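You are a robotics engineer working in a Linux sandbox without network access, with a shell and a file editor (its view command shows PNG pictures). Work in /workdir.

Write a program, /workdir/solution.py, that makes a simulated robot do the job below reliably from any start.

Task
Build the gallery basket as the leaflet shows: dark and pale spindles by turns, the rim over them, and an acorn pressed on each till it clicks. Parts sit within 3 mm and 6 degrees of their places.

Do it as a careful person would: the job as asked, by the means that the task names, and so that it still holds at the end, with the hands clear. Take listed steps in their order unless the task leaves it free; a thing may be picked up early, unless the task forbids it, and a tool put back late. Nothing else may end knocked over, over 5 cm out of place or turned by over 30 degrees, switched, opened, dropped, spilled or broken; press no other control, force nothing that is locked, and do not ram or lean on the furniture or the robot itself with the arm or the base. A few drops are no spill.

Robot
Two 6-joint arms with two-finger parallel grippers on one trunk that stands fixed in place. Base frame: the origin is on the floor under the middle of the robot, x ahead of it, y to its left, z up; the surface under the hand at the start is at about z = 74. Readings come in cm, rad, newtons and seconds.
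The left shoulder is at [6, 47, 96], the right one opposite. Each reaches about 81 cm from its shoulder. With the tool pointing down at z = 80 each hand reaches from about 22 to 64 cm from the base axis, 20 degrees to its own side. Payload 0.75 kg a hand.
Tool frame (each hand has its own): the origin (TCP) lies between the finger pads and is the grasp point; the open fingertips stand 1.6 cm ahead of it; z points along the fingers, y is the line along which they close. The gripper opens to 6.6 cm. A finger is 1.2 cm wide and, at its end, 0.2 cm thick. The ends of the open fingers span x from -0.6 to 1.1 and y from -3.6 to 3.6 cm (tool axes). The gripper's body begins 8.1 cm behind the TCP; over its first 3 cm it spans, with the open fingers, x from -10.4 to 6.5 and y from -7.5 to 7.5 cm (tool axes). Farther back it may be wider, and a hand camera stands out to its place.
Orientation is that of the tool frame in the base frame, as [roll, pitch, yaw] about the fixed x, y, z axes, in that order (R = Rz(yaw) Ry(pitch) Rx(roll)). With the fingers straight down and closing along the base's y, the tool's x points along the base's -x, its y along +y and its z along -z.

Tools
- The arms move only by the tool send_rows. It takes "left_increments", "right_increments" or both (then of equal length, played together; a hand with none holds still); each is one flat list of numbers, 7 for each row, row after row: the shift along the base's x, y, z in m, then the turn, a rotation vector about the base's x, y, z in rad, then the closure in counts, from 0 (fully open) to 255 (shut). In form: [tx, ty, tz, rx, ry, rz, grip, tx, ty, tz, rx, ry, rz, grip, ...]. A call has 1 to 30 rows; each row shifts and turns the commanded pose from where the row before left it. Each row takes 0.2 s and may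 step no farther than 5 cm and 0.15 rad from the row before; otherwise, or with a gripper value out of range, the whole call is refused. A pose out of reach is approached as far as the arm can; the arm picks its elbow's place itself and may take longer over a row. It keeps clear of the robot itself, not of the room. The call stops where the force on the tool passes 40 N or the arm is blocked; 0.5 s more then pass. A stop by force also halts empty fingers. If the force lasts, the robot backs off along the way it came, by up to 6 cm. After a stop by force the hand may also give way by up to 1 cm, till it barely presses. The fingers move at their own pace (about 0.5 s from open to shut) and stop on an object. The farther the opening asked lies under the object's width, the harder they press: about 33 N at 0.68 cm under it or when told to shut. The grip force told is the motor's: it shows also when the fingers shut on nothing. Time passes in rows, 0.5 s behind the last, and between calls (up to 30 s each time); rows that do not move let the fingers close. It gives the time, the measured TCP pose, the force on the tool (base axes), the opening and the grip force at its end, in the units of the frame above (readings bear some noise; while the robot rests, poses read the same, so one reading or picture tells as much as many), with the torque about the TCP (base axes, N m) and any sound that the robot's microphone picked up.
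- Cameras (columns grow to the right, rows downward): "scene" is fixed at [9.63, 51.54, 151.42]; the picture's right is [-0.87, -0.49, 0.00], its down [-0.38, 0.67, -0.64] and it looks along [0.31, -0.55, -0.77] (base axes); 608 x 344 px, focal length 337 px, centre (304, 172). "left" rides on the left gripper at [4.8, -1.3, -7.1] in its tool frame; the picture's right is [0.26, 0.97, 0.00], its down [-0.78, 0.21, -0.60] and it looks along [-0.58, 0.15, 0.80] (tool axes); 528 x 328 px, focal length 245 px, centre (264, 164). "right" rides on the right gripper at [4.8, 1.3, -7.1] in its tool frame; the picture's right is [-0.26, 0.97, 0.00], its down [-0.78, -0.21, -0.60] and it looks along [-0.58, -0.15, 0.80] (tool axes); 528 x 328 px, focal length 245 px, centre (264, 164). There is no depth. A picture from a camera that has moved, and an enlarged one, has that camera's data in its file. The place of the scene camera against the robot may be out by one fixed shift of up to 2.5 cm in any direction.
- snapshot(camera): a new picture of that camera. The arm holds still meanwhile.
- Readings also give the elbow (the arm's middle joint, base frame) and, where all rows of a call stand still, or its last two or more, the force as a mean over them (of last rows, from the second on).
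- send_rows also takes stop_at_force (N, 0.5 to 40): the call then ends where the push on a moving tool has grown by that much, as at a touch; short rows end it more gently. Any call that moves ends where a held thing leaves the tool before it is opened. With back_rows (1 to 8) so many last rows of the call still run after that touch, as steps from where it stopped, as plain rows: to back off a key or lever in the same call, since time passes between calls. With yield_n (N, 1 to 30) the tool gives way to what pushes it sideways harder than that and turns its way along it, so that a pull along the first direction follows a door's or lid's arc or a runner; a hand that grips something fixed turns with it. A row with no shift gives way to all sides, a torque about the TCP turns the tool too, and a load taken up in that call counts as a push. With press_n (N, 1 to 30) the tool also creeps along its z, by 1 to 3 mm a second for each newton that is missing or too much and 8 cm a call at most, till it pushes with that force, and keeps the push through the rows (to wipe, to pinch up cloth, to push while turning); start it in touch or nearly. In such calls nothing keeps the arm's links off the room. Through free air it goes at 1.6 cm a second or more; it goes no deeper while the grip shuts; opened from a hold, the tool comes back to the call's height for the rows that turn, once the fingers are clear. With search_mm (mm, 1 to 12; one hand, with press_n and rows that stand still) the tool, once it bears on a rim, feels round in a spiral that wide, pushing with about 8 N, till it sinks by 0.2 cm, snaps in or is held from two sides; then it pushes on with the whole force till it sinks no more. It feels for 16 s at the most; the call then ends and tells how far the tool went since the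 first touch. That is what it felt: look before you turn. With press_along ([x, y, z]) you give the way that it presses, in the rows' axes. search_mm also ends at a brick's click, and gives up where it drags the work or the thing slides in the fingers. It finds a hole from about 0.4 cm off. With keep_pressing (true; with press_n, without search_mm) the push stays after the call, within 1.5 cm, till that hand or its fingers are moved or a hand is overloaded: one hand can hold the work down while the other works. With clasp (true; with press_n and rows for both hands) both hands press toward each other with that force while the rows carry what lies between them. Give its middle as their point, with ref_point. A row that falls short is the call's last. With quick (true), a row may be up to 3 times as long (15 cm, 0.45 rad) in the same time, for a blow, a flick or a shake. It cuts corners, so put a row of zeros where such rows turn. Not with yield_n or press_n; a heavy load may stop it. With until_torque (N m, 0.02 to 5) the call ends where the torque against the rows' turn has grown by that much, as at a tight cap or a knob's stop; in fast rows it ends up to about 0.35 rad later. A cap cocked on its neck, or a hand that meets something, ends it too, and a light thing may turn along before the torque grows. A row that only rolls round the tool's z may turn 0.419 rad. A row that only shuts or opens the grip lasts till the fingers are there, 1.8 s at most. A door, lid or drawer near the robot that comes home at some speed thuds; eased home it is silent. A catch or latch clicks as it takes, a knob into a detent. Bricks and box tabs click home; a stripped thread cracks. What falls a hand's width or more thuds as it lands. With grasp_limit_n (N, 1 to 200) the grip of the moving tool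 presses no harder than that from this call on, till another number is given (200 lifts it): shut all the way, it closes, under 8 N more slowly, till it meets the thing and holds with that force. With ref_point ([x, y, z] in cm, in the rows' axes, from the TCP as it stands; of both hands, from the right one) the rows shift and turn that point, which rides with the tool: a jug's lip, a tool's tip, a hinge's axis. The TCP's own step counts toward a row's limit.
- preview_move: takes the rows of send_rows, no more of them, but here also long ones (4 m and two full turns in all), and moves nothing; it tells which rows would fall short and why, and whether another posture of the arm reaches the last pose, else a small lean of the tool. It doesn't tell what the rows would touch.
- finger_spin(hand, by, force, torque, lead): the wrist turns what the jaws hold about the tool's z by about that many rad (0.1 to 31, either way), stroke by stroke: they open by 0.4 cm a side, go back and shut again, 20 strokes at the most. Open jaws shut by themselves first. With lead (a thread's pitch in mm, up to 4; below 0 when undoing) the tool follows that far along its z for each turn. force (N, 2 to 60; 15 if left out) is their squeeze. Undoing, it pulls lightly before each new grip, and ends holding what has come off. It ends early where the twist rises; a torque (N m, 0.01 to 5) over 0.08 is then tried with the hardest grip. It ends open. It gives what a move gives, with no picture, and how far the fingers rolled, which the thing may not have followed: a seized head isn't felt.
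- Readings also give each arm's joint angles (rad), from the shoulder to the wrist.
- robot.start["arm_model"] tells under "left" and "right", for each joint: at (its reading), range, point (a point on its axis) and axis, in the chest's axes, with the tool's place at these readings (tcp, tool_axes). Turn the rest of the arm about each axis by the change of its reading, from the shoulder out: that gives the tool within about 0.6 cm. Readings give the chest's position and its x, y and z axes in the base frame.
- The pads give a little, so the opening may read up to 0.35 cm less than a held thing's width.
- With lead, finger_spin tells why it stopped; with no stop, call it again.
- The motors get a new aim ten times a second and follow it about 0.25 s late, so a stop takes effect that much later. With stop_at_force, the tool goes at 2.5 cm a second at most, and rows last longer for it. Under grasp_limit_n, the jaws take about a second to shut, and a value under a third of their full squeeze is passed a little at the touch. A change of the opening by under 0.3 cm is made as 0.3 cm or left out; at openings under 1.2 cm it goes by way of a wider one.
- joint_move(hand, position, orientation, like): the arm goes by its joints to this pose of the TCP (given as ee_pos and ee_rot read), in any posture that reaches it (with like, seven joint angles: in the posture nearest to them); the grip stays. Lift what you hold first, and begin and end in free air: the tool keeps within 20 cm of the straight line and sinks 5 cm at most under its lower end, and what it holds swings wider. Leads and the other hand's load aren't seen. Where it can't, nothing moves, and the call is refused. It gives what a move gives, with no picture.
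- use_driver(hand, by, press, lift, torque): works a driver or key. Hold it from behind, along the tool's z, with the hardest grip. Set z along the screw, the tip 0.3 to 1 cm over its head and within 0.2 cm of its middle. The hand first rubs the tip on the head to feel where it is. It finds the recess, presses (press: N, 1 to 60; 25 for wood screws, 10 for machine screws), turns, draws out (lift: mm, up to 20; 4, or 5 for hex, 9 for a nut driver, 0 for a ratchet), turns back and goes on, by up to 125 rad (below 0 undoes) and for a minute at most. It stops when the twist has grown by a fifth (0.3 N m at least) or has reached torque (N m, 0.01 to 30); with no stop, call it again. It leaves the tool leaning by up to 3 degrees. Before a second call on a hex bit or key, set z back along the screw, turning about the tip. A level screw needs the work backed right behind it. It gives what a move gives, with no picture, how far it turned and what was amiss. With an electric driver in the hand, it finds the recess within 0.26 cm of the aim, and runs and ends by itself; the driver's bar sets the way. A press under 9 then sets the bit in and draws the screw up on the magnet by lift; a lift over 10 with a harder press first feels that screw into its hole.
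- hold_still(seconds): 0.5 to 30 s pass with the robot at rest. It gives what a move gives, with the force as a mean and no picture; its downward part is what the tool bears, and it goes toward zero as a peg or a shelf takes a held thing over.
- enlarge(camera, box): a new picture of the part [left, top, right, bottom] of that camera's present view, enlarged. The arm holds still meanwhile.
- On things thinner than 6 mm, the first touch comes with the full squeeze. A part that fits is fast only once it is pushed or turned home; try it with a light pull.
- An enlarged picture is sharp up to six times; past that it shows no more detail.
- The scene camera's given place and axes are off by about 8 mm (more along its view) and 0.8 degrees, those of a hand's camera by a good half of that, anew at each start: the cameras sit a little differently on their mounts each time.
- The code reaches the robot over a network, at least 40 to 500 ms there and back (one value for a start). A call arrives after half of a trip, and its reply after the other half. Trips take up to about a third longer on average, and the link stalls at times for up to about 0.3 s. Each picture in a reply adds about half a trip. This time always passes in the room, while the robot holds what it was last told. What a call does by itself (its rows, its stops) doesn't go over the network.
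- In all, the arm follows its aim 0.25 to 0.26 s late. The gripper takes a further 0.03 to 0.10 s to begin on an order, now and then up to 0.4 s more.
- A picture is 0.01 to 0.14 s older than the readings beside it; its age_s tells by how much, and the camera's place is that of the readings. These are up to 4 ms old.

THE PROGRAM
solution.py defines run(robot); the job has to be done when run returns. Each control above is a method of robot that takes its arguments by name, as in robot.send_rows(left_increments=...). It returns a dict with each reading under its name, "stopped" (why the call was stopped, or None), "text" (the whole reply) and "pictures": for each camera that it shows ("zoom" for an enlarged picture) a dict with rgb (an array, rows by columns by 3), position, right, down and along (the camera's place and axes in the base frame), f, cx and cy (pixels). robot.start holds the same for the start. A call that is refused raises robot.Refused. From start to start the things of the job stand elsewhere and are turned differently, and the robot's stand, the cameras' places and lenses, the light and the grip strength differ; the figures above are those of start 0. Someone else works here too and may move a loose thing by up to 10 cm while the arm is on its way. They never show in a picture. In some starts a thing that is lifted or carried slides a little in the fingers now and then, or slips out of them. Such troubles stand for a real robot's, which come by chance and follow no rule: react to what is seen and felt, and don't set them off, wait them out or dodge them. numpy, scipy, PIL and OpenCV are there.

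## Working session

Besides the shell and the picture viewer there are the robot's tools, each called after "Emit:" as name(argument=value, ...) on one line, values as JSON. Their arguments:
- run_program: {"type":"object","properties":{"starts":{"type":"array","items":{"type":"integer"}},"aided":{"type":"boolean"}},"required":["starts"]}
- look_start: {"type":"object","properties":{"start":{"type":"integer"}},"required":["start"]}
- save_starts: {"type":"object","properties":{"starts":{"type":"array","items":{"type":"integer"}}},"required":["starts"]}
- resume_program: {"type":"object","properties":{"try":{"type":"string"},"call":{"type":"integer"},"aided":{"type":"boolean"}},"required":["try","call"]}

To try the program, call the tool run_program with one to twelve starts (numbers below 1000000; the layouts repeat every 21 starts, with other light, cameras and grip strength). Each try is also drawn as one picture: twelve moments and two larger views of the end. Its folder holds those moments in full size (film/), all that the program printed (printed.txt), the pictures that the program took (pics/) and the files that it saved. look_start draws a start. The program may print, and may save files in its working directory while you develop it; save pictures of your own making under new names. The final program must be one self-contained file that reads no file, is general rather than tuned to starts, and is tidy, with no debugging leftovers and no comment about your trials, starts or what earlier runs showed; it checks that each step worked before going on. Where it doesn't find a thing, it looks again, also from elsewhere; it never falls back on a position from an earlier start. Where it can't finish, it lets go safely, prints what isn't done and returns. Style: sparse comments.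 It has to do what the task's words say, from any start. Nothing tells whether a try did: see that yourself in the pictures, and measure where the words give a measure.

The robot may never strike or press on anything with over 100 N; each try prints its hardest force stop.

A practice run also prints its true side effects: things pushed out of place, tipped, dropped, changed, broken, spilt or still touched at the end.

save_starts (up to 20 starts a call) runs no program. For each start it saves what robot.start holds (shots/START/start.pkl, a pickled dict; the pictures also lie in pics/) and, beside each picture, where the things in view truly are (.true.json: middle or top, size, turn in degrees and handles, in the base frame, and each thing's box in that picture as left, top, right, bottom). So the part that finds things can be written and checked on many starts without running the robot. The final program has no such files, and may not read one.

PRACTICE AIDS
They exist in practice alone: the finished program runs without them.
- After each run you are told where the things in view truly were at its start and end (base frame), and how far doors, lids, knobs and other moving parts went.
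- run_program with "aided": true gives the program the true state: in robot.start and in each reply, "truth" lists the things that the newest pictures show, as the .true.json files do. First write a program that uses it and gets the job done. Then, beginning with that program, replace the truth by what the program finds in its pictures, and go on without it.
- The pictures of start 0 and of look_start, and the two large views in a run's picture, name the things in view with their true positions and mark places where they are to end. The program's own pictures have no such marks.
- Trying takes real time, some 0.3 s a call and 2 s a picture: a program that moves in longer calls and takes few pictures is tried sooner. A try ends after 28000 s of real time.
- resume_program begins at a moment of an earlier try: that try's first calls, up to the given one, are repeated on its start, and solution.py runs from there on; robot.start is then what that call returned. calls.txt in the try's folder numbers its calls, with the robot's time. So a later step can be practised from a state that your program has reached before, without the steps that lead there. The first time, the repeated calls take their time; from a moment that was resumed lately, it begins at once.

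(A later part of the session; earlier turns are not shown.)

Emit:
run_program(starts=[161,162,163,164,165,166,167,168,169,170,171,172])

```text
start 161: the program ran to its end; ended at 1448 s after 1036 calls; force stops 0; side effects: none; picture: runs/045_start161/film.png
truly, at the start (base frame, cm): basket dish middle [57.1, 10.6, 74.9], turned -90.0 degrees; walnut spindle middle [60.8, -5.1, 79.6], turned 85.0 degrees; maple spindle middle [61.4, 43.6, 79.6], turned 83.0 degrees; walnut spindle middle [60.3, -10.1, 79.6], turned 85.0 degrees; maple spindle middle [60.8, 38.6, 79.6], turned 83.0 degrees; walnut spindle middle [59.9, -15.1, 79.6], turned 85.0 degrees; maple spindle middle [60.2, 33.6, 79.6], turned 83.0 degrees; walnut spindle middle [59.4, -20.1, 79.6], turned 85.0 degrees; maple spindle middle [59.6, 28.7, 79.6], turned 83.0 degrees; basket rim middle [43.4, 43.0, 74.6], turned -171.0 degrees; acorn finial middle [51.4, 23.8, 74.9], turned -107.0 degrees; acorn finial middle [67.2, -15.5, 74.9], turned -98.0 degrees; acorn finial middle [46.5, 28.1, 74.9], turned 34.0 degrees; acorn finial middle [37.7, 10.5, 74.9], turned 141.0 degrees; acorn finial middle [37.3, -13.9, 74.9], turned 26.0 degrees; acorn finial middle [47.4, -9.8, 74.9], turned 29.0 degrees
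truly, at the end (base frame, cm): basket dish middle [41.8, -0.4, 74.9], turned -90.0 degrees; walnut spindle middle [47.3, 5.1, 79.4], turned 102.0 degrees; maple spindle middle [41.8, 7.4, 79.4], turned 43.0 degrees; walnut spindle middle [36.3, 5.1, 79.4], turned 114.0 degrees; maple spindle middle [49.6, -0.3, 79.5], turned 51.0 degrees; walnut spindle middle [47.4, -5.9, 79.4], turned 92.0 degrees; maple spindle middle [34.0, -0.4, 79.5], turned 44.0 degrees; walnut spindle middle [36.3, -5.9, 79.4], turned 115.0 degrees; maple spindle middle [41.9, -8.2, 79.4], turned 44.0 degrees; basket rim middle [41.8, -0.4, 82.6], turned 90.0 degrees; acorn finial middle [41.8, 7.4, 84.4], turned -83.0 degrees; acorn finial middle [47.4, -5.9, 84.4], turned -63.0 degrees; acorn finial middle [36.3, 5.1, 84.4], turned 31.0 degrees; acorn finial middle [47.3, 5.1, 84.4], turned -4.0 degrees; acorn finial middle [36.3, -5.9, 84.4], turned 99.0 degrees; acorn finial middle [49.6, -0.3, 84.4], turned 115.0 degrees

start 162: the program ran to its end; ended at 1744 s after 1234 calls; force stops 0; side effects: none; picture: runs/045_start162/film.png
truly, at the start (base frame, cm): basket dish middle [53.9, -0.7, 74.9], turned -180.0 degrees; walnut spindle middle [54.9, -19.6, 79.6], turned 93.0 degrees; maple spindle middle [61.1, 30.7, 79.6], turned 72.0 degrees; walnut spindle middle [55.1, -24.6, 79.6], turned 93.0 degrees; maple spindle middle [59.6, 25.9, 79.6], turned 72.0 degrees; walnut spindle middle [55.4, -29.6, 79.6], turned 93.0 degrees; maple spindle middle [58.0, 21.1, 79.6], turned 72.0 degrees; walnut spindle middle [55.7, -34.6, 79.6], turned 93.0 degrees; maple spindle middle [56.5, 16.4, 79.6], turned 72.0 degrees; basket rim middle [40.9, 20.7,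 74.6], turned -101.0 degrees; acorn finial middle [29.5, -32.1, 74.9], turned 121.0 degrees; acorn finial middle [47.6, -22.9, 74.9], turned -78.0 degrees; acorn finial middle [41.6, -32.0, 74.9], turned 115.0 degrees; acorn finial middle [58.0, -13.2, 74.9], turned -76.0 degrees; acorn finial middle [35.1, -46.2, 74.9], turned 146.0 degrees; acorn finial middle [45.0, -43.0, 74.9], turned -26.0 degrees
truly, at the end (base frame, cm): basket dish middle [36.3, -0.4, 74.9], turned 135.0 degrees; walnut spindle middle [41.8, 5.1, 79.5], turned 130.0 degrees; maple spindle middle [36.3, 7.4, 79.4], turned 42.0 degrees; walnut spindle middle [30.8, 5.1, 79.4], turned 144.0 degrees; maple spindle middle [28.5, -0.5, 79.4], turned 31.0 degrees; walnut spindle middle [41.9, -5.9, 79.4], turned 121.0 degrees; maple spindle middle [44.1, -0.3, 79.4], turned 52.0 degrees; walnut spindle middle [30.9, -6.0, 79.4], turned 137.0 degrees; maple spindle middle [36.4, -8.2, 79.5], turned 47.0 degrees; basket rim middle [36.3, -0.4, 82.6], turned -90.0 degrees; acorn finial middle [41.9, -5.9, 84.4], turned 6.0 degrees; acorn finial middle [30.9, -6.0, 84.4], turned 173.0 degrees; acorn finial middle [28.5, -0.5, 84.4], turned 118.0 degrees; acorn finial middle [36.3, 7.4, 84.4], turned 16.0 degrees; acorn finial middle [30.8, 5.1, 84.4], turned -14.0 degrees; acorn finial middle [44.1, -0.3, 84.4], turned 4.0 degrees
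Setback: the dish part is not where it was
Setback: the dark part is not where it was
Setback: the dark part is not where it was

start 163: the program ran to its end; ended at 1460 s after 1048 calls; force stops 0; side effects: none; picture: runs/045_start163/film.png
truly, at the start (base frame, cm): basket dish middle [39.4, -3.3, 74.9], turned -100.0 degrees; walnut spindle middle [51.5, -19.1, 79.6], turned 89.0 degrees; maple spindle middle [59.1, 27.6, 79.6], turned 88.0 degrees; walnut spindle middle [51.4, -24.1, 79.6], turned 89.0 degrees; maple spindle middle [58.9, 22.6, 79.6], turned 88.0 degrees; walnut spindle middle [51.4, -29.1, 79.6], turned 89.0 degrees; maple spindle middle [58.6, 17.6, 79.6], turned 88.0 degrees; walnut spindle middle [51.3, -34.1, 79.6], turned 89.0 degrees; maple spindle middle [58.4, 12.6, 79.6], turned 88.0 degrees; basket rim middle [31.5, 21.9, 74.6], turned -65.0 degrees; acorn finial middle [34.2, -35.5, 74.9], turned 32.0 degrees; acorn finial middle [59.6, 1.5, 74.9], turned 53.0 degrees; acorn finial middle [27.4, -25.8, 74.9], turned -86.0 degrees; acorn finial middle [57.0, -41.9, 74.9], turned -158.0 degrees; acorn finial middle [33.5, -27.5, 74.9], turned 82.0 degrees; acorn finial middle [45.1, -30.4, 74.9], turned 117.0 degrees
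truly, at the end (base frame, cm): basket dish middle [34.4, -1.7, 74.9], turned -101.0 degrees; walnut spindle middle [40.8, 2.7, 79.4], turned 118.0 degrees; maple spindle middle [35.8, 6.0, 79.4], turned 55.0 degrees; walnut spindle middle [30.0, 4.8, 79.4], turned 131.0 degrees; walnut spindle middle [38.7, -8.1, 79.4], turned 121.0 degrees; maple spindle middle [42.0, -3.1, 79.4], turned 65.0 degrees; walnut spindle middle [27.9, -6.0, 79.4], turned 138.0 degrees; maple spindle middle [32.9, -9.3, 79.4], turned 54.0 degrees; basket rim middle [34.4, -1.6, 82.6], turned -56.0 degrees; acorn finial middle [38.7, -8.1, 84.4], turned -62.0 degrees; acorn finial middle [35.8, 6.0, 84.4], turned -51.0 degrees; acorn finial middle [42.0, -3.1, 84.4], turned -15.0 degrees; acorn finial middle [26.7, -0.2, 84.4], turned -50.0 degrees; acorn finial middle [32.9, -9.3, 84.4], turned -42.0 degrees; acorn finial middle [27.9, -6.0, 84.4], turned -11.0 degrees; acorn finial middle [30.0, 4.8, 84.4], turned -21.0 degrees

start 164: the program ran to its end; ended at 1635 s after 1126 calls; force stops 0; side effects: none; picture: runs/045_start164/film.png
truly, at the start (base frame, cm): basket dish middle [48.3, 1.5, 74.9], turned 0.0 degrees; walnut spindle middle [57.3, -18.1, 79.6], turned 101.0 degrees; maple spindle middle [56.8, 30.8, 79.6], turned 90.0 degrees; walnut spindle middle [58.2, -23.0, 79.6], turned 101.0 degrees; maple spindle middle [56.8, 25.8, 79.6], turned 90.0 degrees; walnut spindle middle [59.2, -27.9, 79.6], turned 101.0 degrees; maple spindle middle [56.9, 20.8, 79.6], turned 90.0 degrees; walnut spindle middle [60.1, -32.8, 79.6], turned 101.0 degrees; maple spindle middle [56.9, 15.8, 79.6], turned 90.0 degrees; basket rim middle [40.4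, 28.4, 74.6], turned -60.0 degrees; acorn finial middle [40.9, -12.0, 74.9], turned -18.0 degrees; acorn finial middle [49.8, -21.1, 74.9], turned 74.0 degrees; acorn finial middle [42.6, -46.5, 74.9], turned -128.0 degrees; acorn finial middle [32.7, 5.4, 74.9], turned 7.0 degrees; acorn finial middle [49.7, -11.5, 74.9], turned -177.0 degrees; acorn finial middle [61.2, -9.1, 74.9], turned -129.0 degrees
truly, at the end (base frame, cm): basket dish middle [37.3, -0.5, 74.9], turned -4.0 degrees; walnut spindle middle [43.2, 4.6, 79.5], turned 127.0 degrees; maple spindle middle [37.9, 7.3, 79.4], turned 54.0 degrees; walnut spindle middle [32.2, 5.4, 79.4], turned 140.0 degrees; maple spindle middle [29.5, 0.1, 79.4], turned 42.0 degrees; walnut spindle middle [42.3, -6.4, 79.4], turned 139.0 degrees; maple spindle middle [45.0, -1.1, 79.4], turned 61.0 degrees; walnut spindle middle [31.3, -5.6, 79.4], turned 145.0 degrees; maple spindle middle [36.7, -8.3, 79.4], turned 55.0 degrees; basket rim middle [37.3, -0.5, 82.6], turned -49.0 degrees; acorn finial middle [42.3, -6.4, 84.4], turned -4.0 degrees; acorn finial middle [43.2, 4.6, 84.4], turned 56.0 degrees; acorn finial middle [37.9, 7.3, 84.4], turned 112.0 degrees; acorn finial middle [32.2, 5.4, 84.4], turned 15.0 degrees; acorn finial middle [45.0, -1.1, 84.4], turned -33.0 degrees; acorn finial middle [36.7, -8.3, 84.4], turned -34.0 degrees

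start 165: the program ran to its end; ended at 1373 s after 1034 calls; force stops 0; side effects: none; picture: runs/045_start165/film.png
truly, at the start (base frame, cm): basket dish middle [43.5, -3.5, 74.9], turned -88.0 degrees; walnut spindle middle [63.1, -19.3, 79.6], turned 73.0 degrees; maple spindle middle [55.1, 26.4, 79.6], turned 74.0 degrees; walnut spindle middle [61.6, -24.0, 79.6], turned 73.0 degrees; maple spindle middle [53.7, 21.6, 79.6], turned 74.0 degrees; walnut spindle middle [60.1, -28.8, 79.6], turned 73.0 degrees; maple spindle middle [52.3, 16.8, 79.6], turned 74.0 degrees; walnut spindle middle [58.6, -33.6, 79.6], turned 73.0 degrees; maple spindle middle [50.9, 12.0, 79.6], turned 74.0 degrees; basket rim middle [34.7, 23.2, 74.6], turned 88.0 degrees; acorn finial middle [32.9, -24.7, 74.9], turned 18.0 degrees; acorn finial middle [50.2, -18.7, 74.9], turned 101.0 degrees; acorn finial middle [32.0, -18.3, 74.9], turned -16.0 degrees; acorn finial middle [41.0, -24.8, 74.9], turned 39.0 degrees; acorn finial middle [29.6, 4.8, 74.9], turned 60.0 degrees; acorn finial middle [26.7, -43.0, 74.9], turned 85.0 degrees
truly, at the end (base frame, cm): basket dish middle [34.5, -1.4, 74.9], turned -85.0 degrees; walnut spindle middle [39.4, 4.6, 79.5], turned 108.0 degrees; maple spindle middle [33.8, 6.3, 79.4], turned 39.0 degrees; walnut spindle middle [28.5, 3.6, 79.4], turned 119.0 degrees; maple spindle middle [26.7, -2.1, 79.4], turned 37.0 degrees; walnut spindle middle [40.5, -6.4, 79.4], turned 102.0 degrees; maple spindle middle [42.2, -0.7, 79.4], turned 60.0 degrees; walnut spindle middle [29.5, -7.4, 79.5], turned 107.0 degrees; maple spindle middle [35.2, -9.2, 79.4], turned 51.0 degrees; basket rim middle [34.5, -1.5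, 82.6], turned 95.0 degrees; acorn finial middle [29.5, -7.4, 84.4], turned -169.0 degrees; acorn finial middle [26.7, -2.1, 84.4], turned 129.0 degrees; acorn finial middle [40.5, -6.4, 84.4], turned 96.0 degrees; acorn finial middle [35.2, -9.2, 84.4], turned -34.0 degrees; acorn finial middle [28.5, 3.6, 84.4], turned 26.0 degrees; acorn finial middle [42.2, -0.7, 84.4], turned 12.0 degrees

start 166: the program ran to its end; ended at 1601 s after 1080 calls; force stops 0; side effects: none; picture: runs/045_start166/film.png
truly, at the start (base frame, cm): basket dish middle [52.5, 16.4, 74.9], turned 176.0 degrees; walnut spindle middle [59.5, 1.4, 79.6], turned 95.0 degrees; maple spindle middle [54.5, 48.0, 79.6], turned 86.0 degrees; walnut spindle middle [60.0, -3.6, 79.6], turned 95.0 degrees; maple spindle middle [54.1, 43.0, 79.6], turned 86.0 degrees; walnut spindle middle [60.4, -8.6, 79.6], turned 95.0 degrees; maple spindle middle [53.8, 38.0, 79.6], turned 86.0 degrees; walnut spindle middle [60.9, -13.6, 79.6], turned 95.0 degrees; maple spindle middle [53.5, 33.0, 79.6], turned 86.0 degrees; basket rim middle [34.6, 43.4, 74.6], turned 163.0 degrees; acorn finial middle [38.0, -6.0, 74.9], turned 60.0 degrees; acorn finial middle [49.3, -19.7, 74.9], turned -177.0 degrees; acorn finial middle [36.3, 3.0, 74.9], turned 10.0 degrees; acorn finial middle [48.3, -4.0, 74.9], turned -61.0 degrees; acorn finial middle [36.4, 12.1, 74.9], turned 4.0 degrees; acorn finial middle [30.3, 8.0, 74.9], turned -32.0 degrees
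truly, at the end (base frame, cm): basket dish middle [36.9, -1.3, 74.9], turned 162.0 degrees; walnut spindle middle [40.4, -8.3, 79.4], turned 76.0 degrees; maple spindle middle [29.5, 1.1, 79.4], turned 23.0 degrees; walnut spindle middle [43.8, 2.2, 79.5], turned 103.0 degrees; maple spindle middle [39.4, 6.1, 79.4], turned 27.0 degrees; walnut spindle middle [33.4, 5.6, 79.4], turned 107.0 degrees; maple spindle middle [34.4, -8.7, 79.4], turned 39.0 degrees; walnut spindle middle [29.9, -4.8, 79.5], turned 133.0 degrees; maple spindle middle [44.3, -3.8, 79.4], turned 48.0 degrees; basket rim middle [36.9, -1.3, 82.6], turned 117.0 degrees; acorn finial middle [44.3, -3.8, 84.4], turned -101.0 degrees; acorn finial middle [34.4, -8.7, 84.4], turned -39.0 degrees; acorn finial middle [39.4, 6.1, 84.4], turned -50.0 degrees; acorn finial middle [30.0, -4.8, 84.4], turned 37.0 degrees; acorn finial middle [33.4, 5.6, 84.4], turned -94.0 degrees; acorn finial middle [29.5, 1.1, 84.4], turned 152.0 degrees
Setback: the acorn part is not where it was

start 167: the program ran to its end; ended at 1593 s after 988 calls; force stops 0; side effects: none; picture: runs/045_start167/film.png
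truly, at the start (base frame, cm): basket dish middle [51.9, 5.9, 74.9], turned 165.0 degrees; walnut spindle middle [57.4, -10.1, 79.6], turned 103.0 degrees; maple spindle middle [57.5, 36.0, 79.6], turned 72.0 degrees; walnut spindle middle [58.5, -15.0, 79.6], turned 103.0 degrees; maple spindle middle [55.9, 31.2, 79.6], turned 72.0 degrees; walnut spindle middle [59.7, -19.9, 79.6], turned 103.0 degrees; maple spindle middle [54.4, 26.5, 79.6], turned 72.0 degrees; walnut spindle middle [60.8, -24.7, 79.6], turned 103.0 degrees; maple spindle middle [52.8, 21.7, 79.6], turned 72.0 degrees; basket rim middle [38.0, 36.1, 74.6], turned -171.0 degrees; acorn finial middle [31.4, 14.9, 74.9], turned 73.0 degrees; acorn finial middle [30.6, -15.4, 74.9], turned -66.0 degrees; acorn finial middle [44.5, -20.7, 74.9], turned -63.0 degrees; acorn finial middle [37.7, -27.9, 74.9], turned 175.0 degrees; acorn finial middle [32.6, 5.2, 74.9], turned 7.0 degrees; acorn finial middle [39.9, -19.3, 74.9], turned 105.0 degrees
truly, at the end (base frame, cm): basket dish middle [36.5, -2.3, 74.9], turned 148.0 degrees; walnut spindle middle [44.1, -0.6, 79.4], turned 115.0 degrees; maple spindle middle [29.8, 1.8, 79.4], turned 21.0 degrees; walnut spindle middle [34.7, 5.2, 79.4], turned 136.0 degrees; maple spindle middle [40.6, 4.3, 79.4], turned 31.0 degrees; walnut spindle middle [38.2, -10.0, 79.4], turned 129.0 degrees; maple spindle middle [32.3, -9.0, 79.4], turned 22.0 degrees; walnut spindle middle [28.9, -4.1, 79.4], turned 138.0 degrees; maple spindle middle [43.1, -6.5, 79.4], turned 42.0 degrees; basket rim middle [36.5, -2.4, 82.6], turned -167.0 degrees; acorn finial middle [29.8, 1.8, 84.4], turned -117.0 degrees; acorn finial middle [43.1, -6.5, 84.4], turned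 110.0 degrees; acorn finial middle [32.3, -9.0, 84.4], turned -22.0 degrees; acorn finial middle [28.9, -4.1, 84.4], turned 62.0 degrees; acorn finial middle [34.7, 5.2, 84.4], turned 2.0 degrees; acorn finial middle [44.1, -0.6, 84.4], turned -7.0 degrees

start 168: the program ran to its end; ended at 1769 s after 1032 calls; force stops 0; side effects: none; picture: runs/045_start168/film.png
truly, at the start (base frame, cm): basket dish middle [45.2, -5.1, 74.9], turned -89.0 degrees; walnut spindle middle [59.2, -23.4, 79.6], turned 91.0 degrees; maple spindle middle [54.5, 33.0, 79.6], turned 85.0 degrees; walnut spindle middle [59.3, -28.4, 79.6], turned 91.0 degrees; maple spindle middle [54.1, 28.0, 79.6], turned 85.0 degrees; walnut spindle middle [59.4, -33.4, 79.6], turned 91.0 degrees; maple spindle middle [53.6, 23.0, 79.6], turned 85.0 degrees; walnut spindle middle [59.5, -38.4, 79.6], turned 91.0 degrees; maple spindle middle [53.2, 18.1, 79.6], turned 85.0 degrees; basket rim middle [37.6, 24.1, 74.6], turned 108.0 degrees; acorn finial middle [41.2, -25.6, 74.9], turned -33.0 degrees; acorn finial middle [38.7, -33.4, 74.9], turned -76.0 degrees; acorn finial middle [29.6, -2.3, 74.9], turned 57.0 degrees; acorn finial middle [41.9, -38.7, 74.9], turned -132.0 degrees; acorn finial middle [51.5, -29.6, 74.9], turned 178.0 degrees; acorn finial middle [40.4, -20.2, 74.9], turned 41.0 degrees
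truly, at the end (base frame, cm): basket dish middle [36.5, -0.7, 74.9], turned -85.0 degrees; walnut spindle middle [41.5, 5.3, 79.4], turned 130.0 degrees; maple spindle middle [35.9, 7.1, 79.4], turned 47.0 degrees; walnut spindle middle [30.6, 4.4, 79.4], turned 133.0 degrees; maple spindle middle [28.7, -1.3, 79.4], turned 32.0 degrees; walnut spindle middle [42.5, -5.7, 79.4], turned 128.0 degrees; maple spindle middle [44.3, 0.0, 79.4], turned 51.0 degrees; walnut spindle middle [31.5, -6.6, 79.4], turned 145.0 degrees; maple spindle middle [37.2, -8.5, 79.4], turned 53.0 degrees; basket rim middle [36.5, -0.7, 82.6], turned 50.0 degrees; acorn finial middle [44.3, 0.0, 84.4], turned -17.0 degrees; acorn finial middle [37.2, -8.5, 84.4], turned 100.0 degrees; acorn finial middle [28.7, -1.3, 84.4], turned 75.0 degrees; acorn finial middle [30.6, 4.4, 84.4], turned -74.0 degrees; acorn finial middle [41.5, 5.3, 84.4], turned 42.0 degrees; acorn finial middle [42.5, -5.7, 84.4], turned 1.0 degrees
Setback: the acorn part is not where it was
Setback: the rim part does not go all the way down

start 169: the program ran to its end; ended at 1449 s after 1128 calls; force stops 0; side effects: none; picture: runs/045_start169/film.png
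truly, at the start (base frame, cm): basket dish middle [45.0, 18.4, 74.9], turned -179.0 degrees; walnut spindle middle [52.8, 1.1, 79.6], turned 98.0 degrees; maple spindle middle [61.3, 39.6, 79.6], turned 88.0 degrees; walnut spindle middle [53.5, -3.9, 79.6], turned 98.0 degrees; maple spindle middle [61.2, 34.6, 79.6], turned 88.0 degrees; walnut spindle middle [54.2, -8.8, 79.6], turned 98.0 degrees; maple spindle middle [61.1, 29.6, 79.6], turned 88.0 degrees; walnut spindle middle [55.0, -13.8, 79.6], turned 98.0 degrees; maple spindle middle [60.9, 24.6, 79.6], turned 88.0 degrees; basket rim middle [40.9, 45.0, 74.6], turned 179.0 degrees; acorn finial middle [61.3, -7.9, 74.9], turned 63.0 degrees; acorn finial middle [38.5, -10.7, 74.9], turned 124.0 degrees; acorn finial middle [67.2, -21.9, 74.9], turned 145.0 degrees; acorn finial middle [37.5, 4.9, 74.9], turned 61.0 degrees; acorn finial middle [31.4, -23.5, 74.9], turned 58.0 degrees; acorn finial middle [45.2, -12.7, 74.9], turned -127.0 degrees
truly, at the end (base frame, cm): basket dish middle [36.5, -0.4, 74.9], turned 177.0 degrees; walnut spindle middle [41.7, -6.2, 79.4], turned 94.0 degrees; maple spindle middle [36.8, 7.4, 79.4], turned 46.0 degrees; walnut spindle middle [42.2, 4.8, 79.4], turned 116.0 degrees; maple spindle middle [28.7, 0.0, 79.4], turned 44.0 degrees; walnut spindle middle [31.2, 5.4, 79.4], turned 128.0 degrees; maple spindle middle [44.3, -0.8, 79.4], turned 54.0 degrees; walnut spindle middle [30.7, -5.6, 79.5], turned 128.0 degrees; maple spindle middle [36.1, -8.2, 79.5], turned 55.0 degrees; basket rim middle [36.4, -0.4, 82.6], turned 132.0 degrees; acorn finial middle [44.3, -0.8, 84.4], turned 5.0 degrees; acorn finial middle [36.1, -8.2, 84.4], turned 77.0 degrees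; acorn finial middle [41.7, -6.2, 84.4], turned 166.0 degrees; acorn finial middle [36.8, 7.4, 84.4], turned -133.0 degrees; acorn finial middle [30.7, -5.6, 84.4], turned -65.0 degrees; acorn finial middle [42.2, 4.8, 84.4], turned 39.0 degrees
Setback: the acorn part is not where it was

start 170: the program ran to its end; ended at 1594 s after 1145 calls; force stops 0; side effects: none; picture: runs/045_start170/film.png
truly, at the start (base frame, cm): basket dish middle [49.6, -3.7, 74.9], turned -91.0 degrees; walnut spindle middle [56.1, -19.0, 79.6], turned 94.0 degrees; maple spindle middle [60.6, 29.7, 79.6], turned 71.0 degrees; walnut spindle middle [56.5, -24.0, 79.6], turned 94.0 degrees; maple spindle middle [59.0, 25.0, 79.6], turned 71.0 degrees; walnut spindle middle [56.9, -28.9, 79.6], turned 94.0 degrees; maple spindle middle [57.3, 20.3, 79.6], turned 71.0 degrees; walnut spindle middle [57.3, -33.9, 79.6], turned 94.0 degrees; maple spindle middle [55.7, 15.6, 79.6], turned 71.0 degrees; basket rim middle [36.8, 20.2, 74.6], turned -178.0 degrees; acorn finial middle [62.6, -3.3, 74.9], turned -76.0 degrees; acorn finial middle [29.6, -13.3, 74.9], turned 46.0 degrees; acorn finial middle [48.5, -29.8, 74.9], turned -84.0 degrees; acorn finial middle [31.4, -2.0, 74.9], turned -139.0 degrees; acorn finial middle [62.9, -8.2, 74.9], turned 124.0 degrees; acorn finial middle [42.4, -16.1, 74.9], turned 51.0 degrees
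truly, at the end (base frame, cm): basket dish middle [37.5, -1.7, 74.9], turned -90.0 degrees; walnut spindle middle [43.0, 3.8, 79.5], turned 120.0 degrees; maple spindle middle [37.5, 6.1, 79.4], turned 30.0 degrees; walnut spindle middle [32.0, 3.8, 79.4], turned 128.0 degrees; maple spindle middle [29.7, -1.7, 79.4], turned 31.0 degrees; walnut spindle middle [43.0, -7.2, 79.4], turned 125.0 degrees; walnut spindle middle [32.0, -7.2, 79.5], turned 132.0 degrees; maple spindle middle [37.5, -9.5, 79.4], turned 43.0 degrees; basket rim middle [37.5, -1.7, 82.6], turned -180.0 degrees; acorn finial middle [43.0, 3.8, 84.4], turned 80.0 degrees; acorn finial middle [32.0, -7.2, 84.4], turned 98.0 degrees; acorn finial middle [37.5, -9.5, 84.4], turned 160.0 degrees; acorn finial middle [32.0, 3.8, 84.4], turned 0.0 degrees; acorn finial middle [37.5, 6.1, 84.4], turned 92.0 degrees; acorn finial middle [29.7, -1.7, 84.4], turned 16.0 degrees; acorn finial middle [45.3, -1.7, 84.4], turned -8.0 degrees

start 171: the program ran to its end; ended at 1341 s after 1074 calls; force stops 0; side effects: none; picture: runs/045_start171/film.png
truly, at the start (base frame, cm): basket dish middle [42.8, 7.5, 74.9], turned -8.0 degrees; walnut spindle middle [53.8, -14.7, 79.6], turned 93.0 degrees; maple spindle middle [53.5, 38.2, 79.6], turned 118.0 degrees; walnut spindle middle [54.1, -19.6, 79.6], turned 93.0 degrees; maple spindle middle [55.9, 33.8, 79.6], turned 118.0 degrees; walnut spindle middle [54.3, -24.6, 79.6], turned 93.0 degrees; maple spindle middle [58.3, 29.4, 79.6], turned 118.0 degrees; walnut spindle middle [54.6, -29.6, 79.6], turned 93.0 degrees; maple spindle middle [60.7, 25.0, 79.6], turned 118.0 degrees; basket rim middle [36.5, 35.4,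 74.6], turned -71.0 degrees; acorn finial middle [35.7, -10.3, 74.9], turned -147.0 degrees; acorn finial middle [59.5, 11.5, 74.9], turned 114.0 degrees; acorn finial middle [57.7, -1.4, 74.9], turned -146.0 degrees; acorn finial middle [44.1, -17.8, 74.9], turned 175.0 degrees; acorn finial middle [36.4, -19.7, 74.9], turned -175.0 degrees; acorn finial middle [37.5, -36.8, 74.9], turned -167.0 degrees
truly, at the end (base frame, cm): basket dish middle [36.3, -1.1, 74.9], turned -17.0 degrees; walnut spindle middle [43.2, 2.6, 79.4], turned 104.0 degrees; maple spindle middle [28.8, 1.1, 79.4], turned 65.0 degrees; walnut spindle middle [32.6, 5.8, 79.4], turned 135.0 degrees; maple spindle middle [38.5, 6.4, 79.4], turned 80.0 degrees; walnut spindle middle [40.0, -7.9, 79.4], turned 119.0 degrees; maple spindle middle [34.1, -8.5, 79.4], turned 79.0 degrees; walnut spindle middle [29.5, -4.8, 79.4], turned 135.0 degrees; maple spindle middle [43.8, -3.3, 79.4], turned 89.0 degrees; basket rim middle [36.3, -1.1, 82.6], turned -107.0 degrees; acorn finial middle [43.8, -3.3, 84.4], turned 9.0 degrees; acorn finial middle [32.6, 5.8, 84.4], turned -104.0 degrees; acorn finial middle [34.1, -8.5, 84.4], turned -82.0 degrees; acorn finial middle [28.8, 1.1, 84.4], turned -17.0 degrees; acorn finial middle [40.0, -7.9, 84.4], turned -3.0 degrees; acorn finial middle [43.2, 2.6, 84.4], turned -38.0 degrees

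start 172: the program ran to its end; ended at 1375 s after 1121 calls; force stops 0; side effects: none; picture: runs/045_start172/film.png
truly, at the start (base frame, cm): basket dish middle [49.0, 6.5, 74.9], turned -90.0 degrees; walnut spindle middle [60.7, -7.1, 79.6], turned 87.0 degrees; maple spindle middle [57.1, 35.9, 79.6], turned 114.0 degrees; walnut spindle middle [60.4, -12.1, 79.6], turned 87.0 degrees; maple spindle middle [59.1, 31.3, 79.6], turned 114.0 degrees; walnut spindle middle [60.2, -17.1, 79.6], turned 87.0 degrees; maple spindle middle [61.1, 26.7, 79.6], turned 114.0 degrees; walnut spindle middle [59.9, -22.1, 79.6], turned 87.0 degrees; maple spindle middle [63.1, 22.1, 79.6], turned 114.0 degrees; basket rim middle [41.3, 33.4, 74.6], turned 106.0 degrees; acorn finial middle [73.0, -24.0, 74.9], turned -78.0 degrees; acorn finial middle [64.2, 8.9, 74.9], turned 175.0 degrees; acorn finial middle [32.1, 14.6, 74.9], turned -136.0 degrees; acorn finial middle [45.2, 18.8, 74.9], turned 145.0 degrees; acorn finial middle [27.2, 14.5, 74.9], turned -171.0 degrees; acorn finial middle [35.5, -1.7, 74.9], turned -21.0 degrees
truly, at the end (base frame, cm): basket dish middle [37.4, -0.4, 74.9], turned -88.0 degrees; walnut spindle middle [42.8, 5.3, 79.4], turned 110.0 degrees; maple spindle middle [37.2, 7.4, 79.4], turned 77.0 degrees; walnut spindle middle [31.7, 5.0, 79.4], turned 111.0 degrees; walnut spindle middle [43.1, -5.7, 79.4], turned 109.0 degrees; maple spindle middle [45.2, -0.1, 79.4], turned 85.0 degrees; walnut spindle middle [32.1, -6.0, 79.4], turned 121.0 degrees; maple spindle middle [37.7, -8.1, 79.4], turned 73.0 degrees; basket rim middle [37.4, -0.3, 82.6], turned 92.0 degrees; acorn finial middle [43.1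, -5.7, 84.4], turned 40.0 degrees; acorn finial middle [31.7, 5.0, 84.4], turned -104.0 degrees; acorn finial middle [37.2, 7.4, 84.4], turned -140.0 degrees; acorn finial middle [42.8, 5.3, 84.4], turned -34.0 degrees; acorn finial middle [45.2, -0.1, 84.4], turned -95.0 degrees; acorn finial middle [32.1, -6.0, 84.4], turned 107.0 degrees; acorn finial middle [29.6, -0.6, 84.4], turned 16.0 degrees
```

```bash
cd /workdir && ls runs/045_start161 runs/045_start161/film && python3 -c "
from PIL import Image
print(Image.open('runs/045_start161/film.png').size)" && cat runs/045_start*/printed.txt; cmp solution.py runs/045_start161/solution.py && echo same
```

```text
runs/045_start161:
calls.txt
film
film.png
pics
printed.txt
solution.py

runs/045_start161/film:
00_0s.png
01_52s.png
02_92s.png
03_155s.png
04_247s.png
05_348s.png
06_536s.png
07_695s.png
08_856s.png
09_1057s.png
10_1234s.png
11_1448s.png
(1280, 1000)
Setback: the dish part is not where it was
Setback: the dark part is not where it was
Setback: the dark part is not where it was
Setback: the acorn part is not where it was
Setback: the acorn part is not where it was
Setback: the rim part does not go all the way down
Setback: the acorn part is not where it was
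same
```

View /workdir/runs/045_start161/film.png

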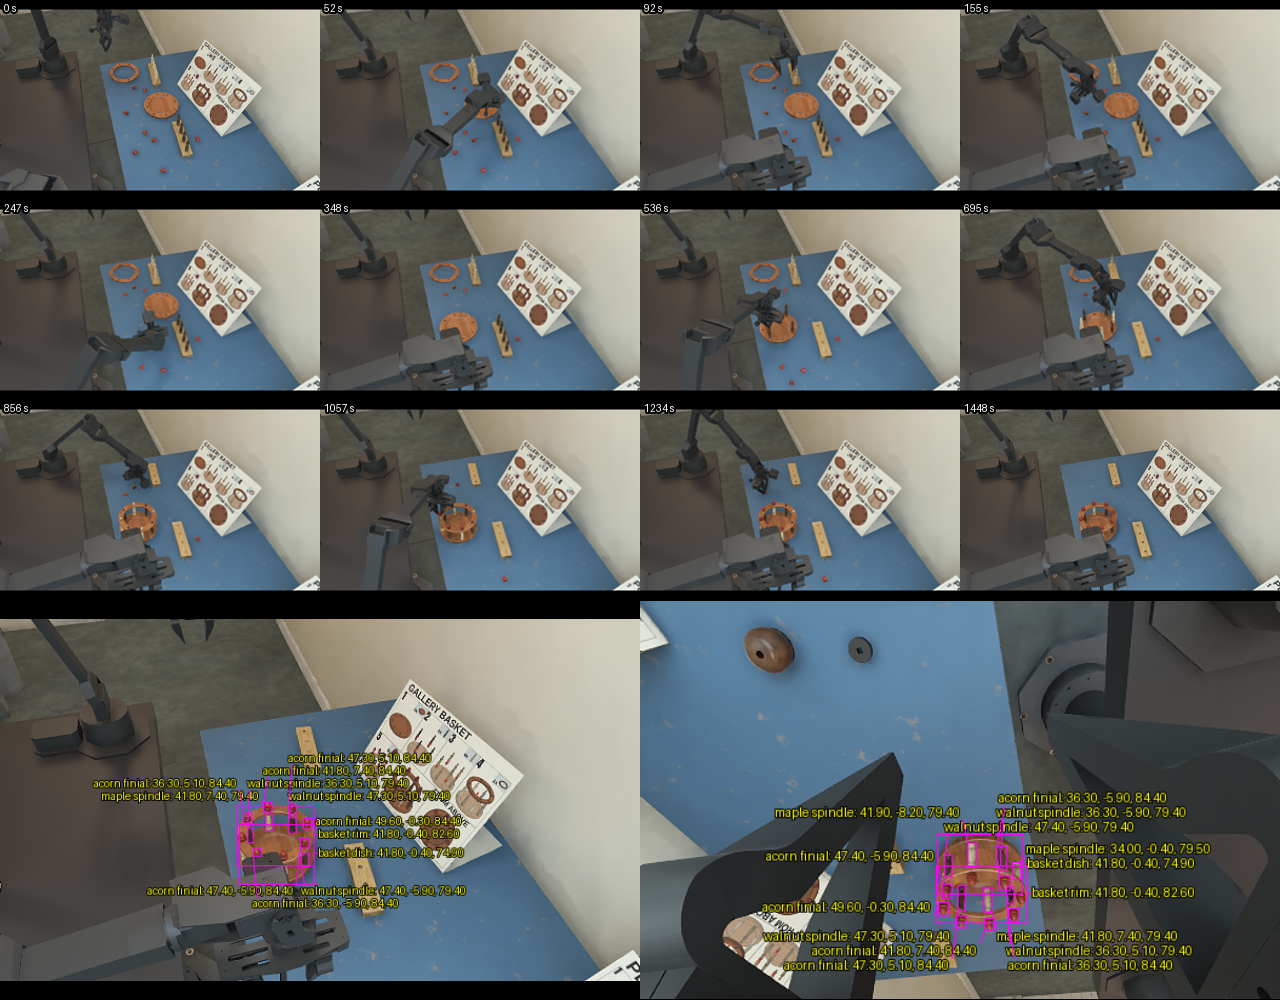

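```bash
cd /workdir && cat > tmp/ends.py <<'EOF'
import sys,glob,cv2,numpy as np
run=sys.argv[1]
A=[];B=[]
for d in sorted(glob.glob('/workdir/runs/%s_start*'%run)):
    im=cv2.imread(sorted(glob.glob(d+'/film/11_*'))[0]); im=cv2.resize(im,(480,300),interpolation=cv2.INTER_AREA)
    cv2.putText(im,d[-3:],(4,30),0,0.7,(0,255,255),2); A.append(im)
    ps=sorted((p for p in glob.glob(d+'/pics/*.png') if 'zoom' not in p and 'scene' not in p),key=lambda p:int(p.split('/')[-1].split('_')[0]))
    im=cv2.resize(cv2.imread(ps[-1]),(480,300)); cv2.putText(im,d[-3:]+' '+ps[-1].split('/')[-1],(4,20),0,0.6,(0,255,255),2); B.append(im)
for n,L in (('endA',A),('endB',B)):
    L+=[np.zeros_like(L[0])]*(-len(L)%3)
    cv2.imwrite('/workdir/tmp/%s.png'%n,np.vstack([np.hstack(L[k:k+3]) for k in range(0,len(L),3)]))
EOF
python3 tmp/ends.py 045
```

```text
(no output)
```

View /workdir/tmp/endA.png

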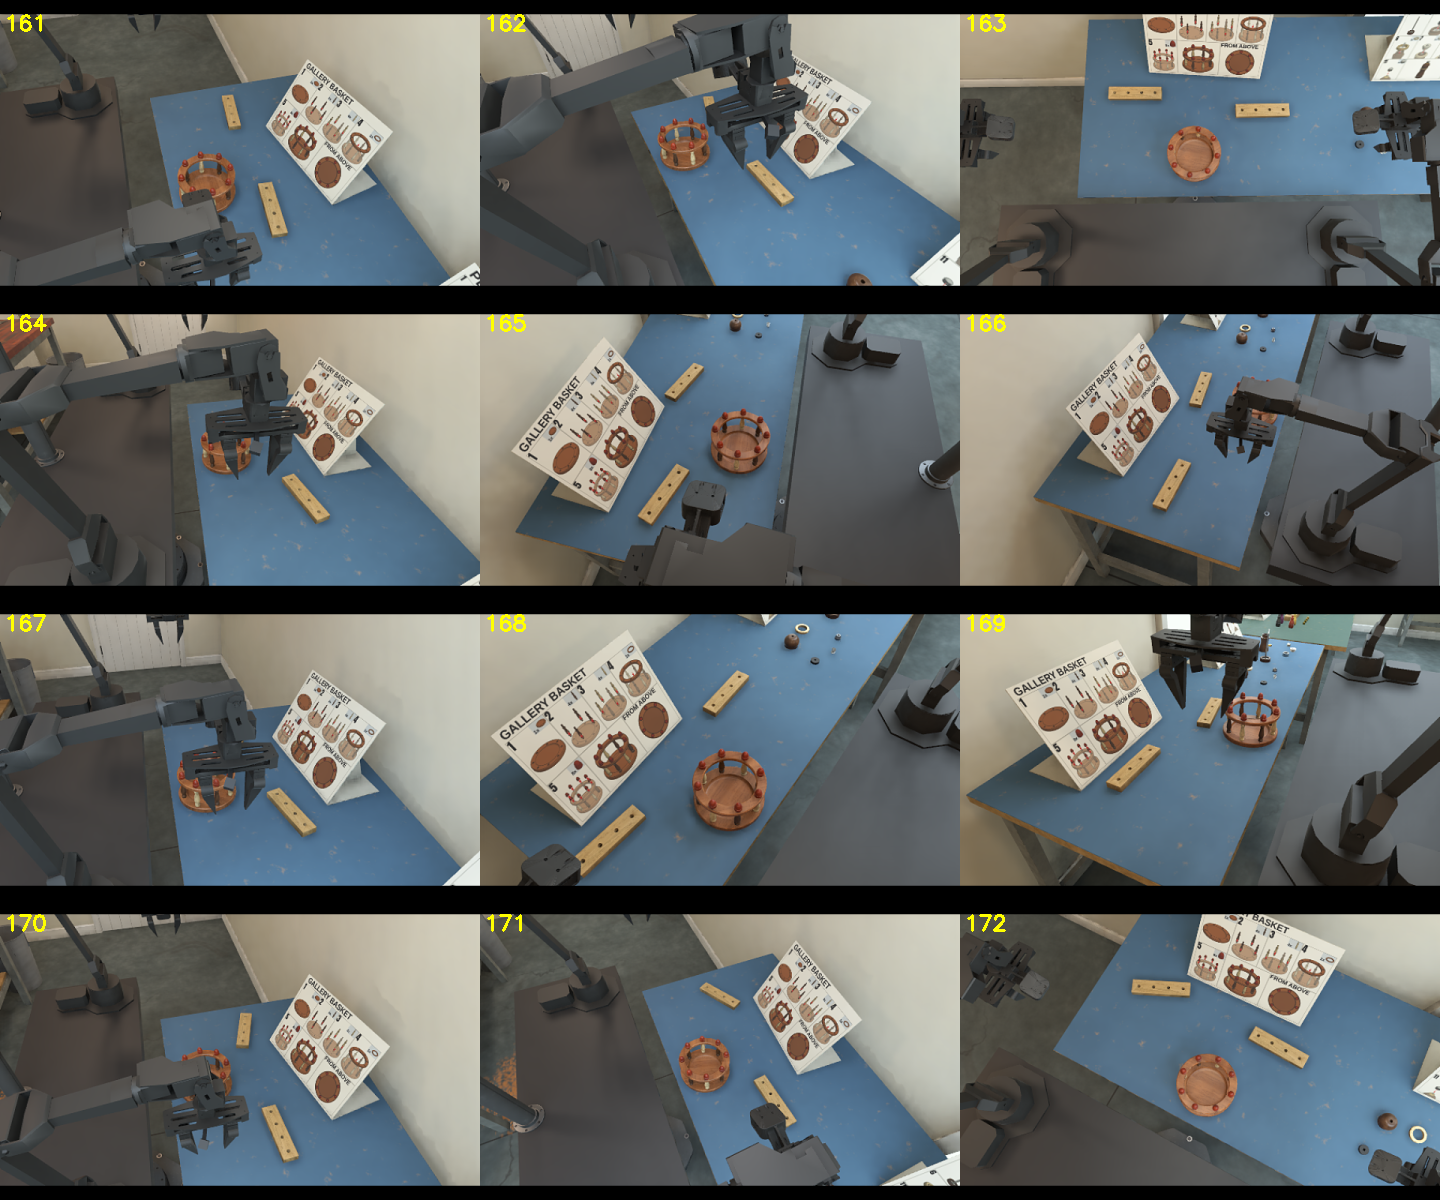

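View /workdir/tmp/endB.png

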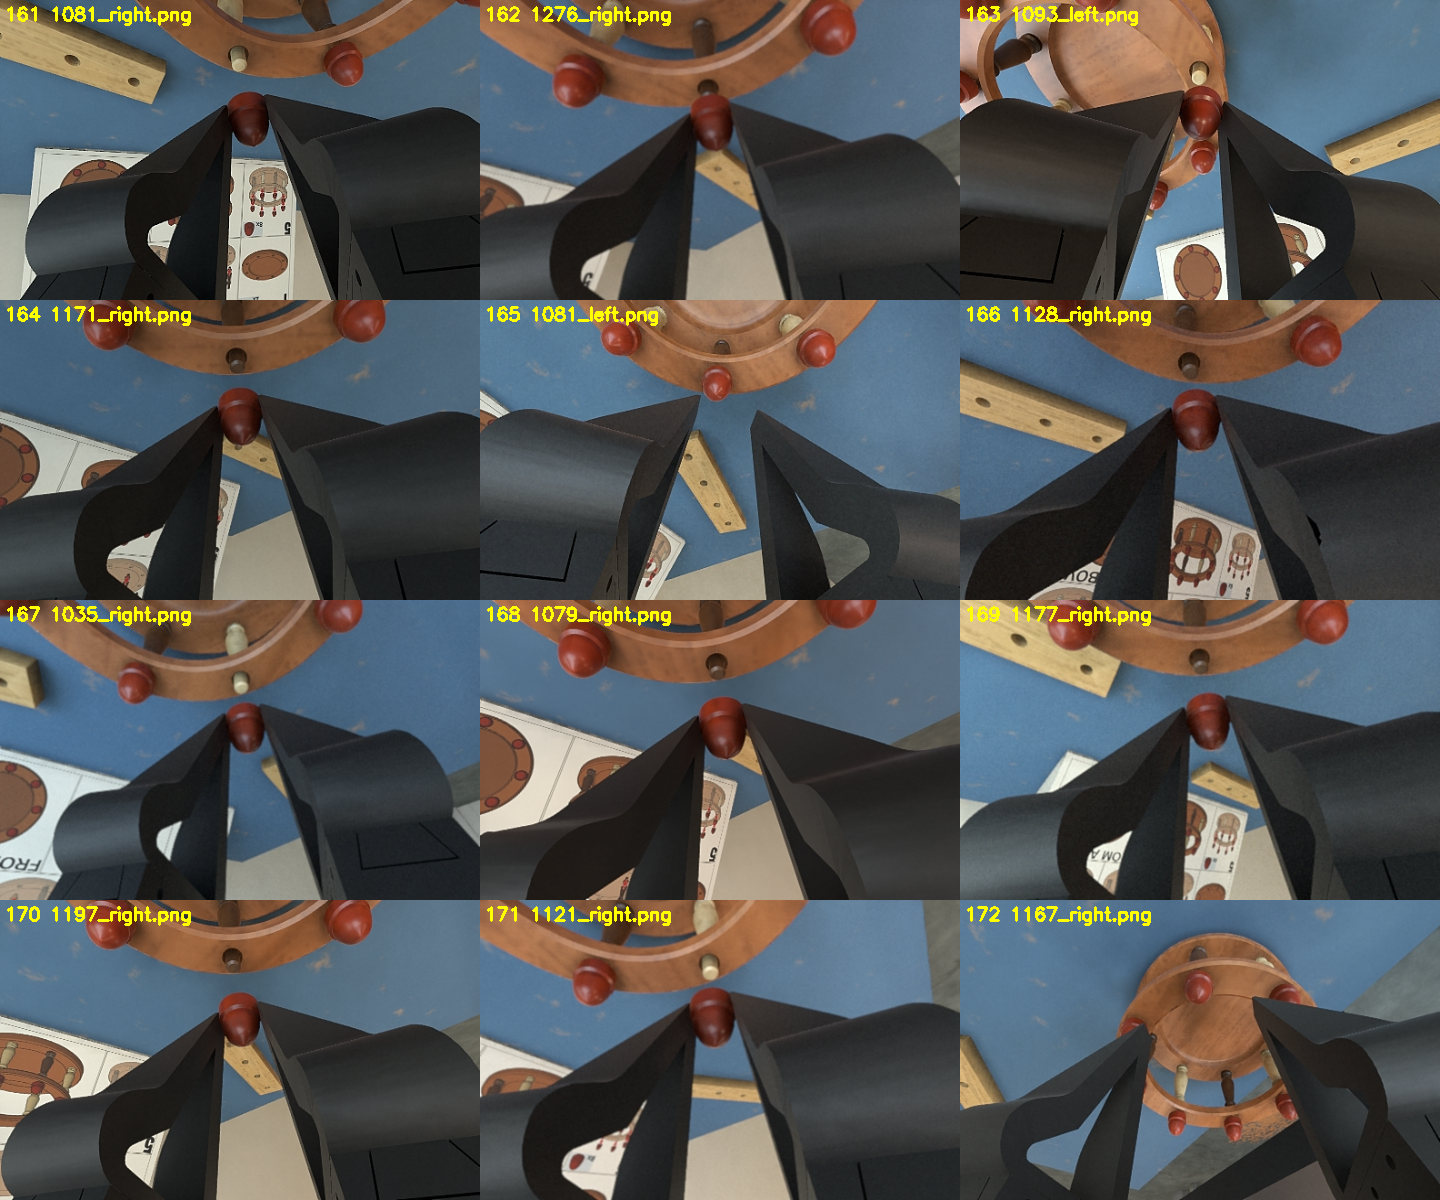

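```bash
cd /workdir && cat > tmp/ends2.py <<'EOF'
import cv2,numpy as np
L=[]
for s in (161,164,166,167,170):
    im=cv2.imread('/workdir/runs/045_start%d/film.png'%s)[600:,640:]
    m=(im[...,0]>200)&(im[...,2]>200)&(im[...,1]<80)
    ys,xs=np.nonzero(m)
    cx,cy=(int(np.median(xs)),int(np.median(ys))) if len(xs) else (320,200)
    im=cv2.copyMakeBorder(im,100,100,100,100,cv2.BORDER_CONSTANT)[cy+20:cy+180,cx+20:cx+180]
    im=cv2.resize(im,None,fx=3,fy=3,interpolation=cv2.INTER_CUBIC); cv2.putText(im,str(s),(4,24),0,0.8,(255,255,255),2); L.append(im)
L.append(np.zeros_like(L[0]))
cv2.imwrite('/workdir/tmp/a.png',np.vstack([np.hstack(L[:3]),np.hstack(L[3:])]))
EOF
python3 tmp/ends2.py
```

```text
(no output)
```

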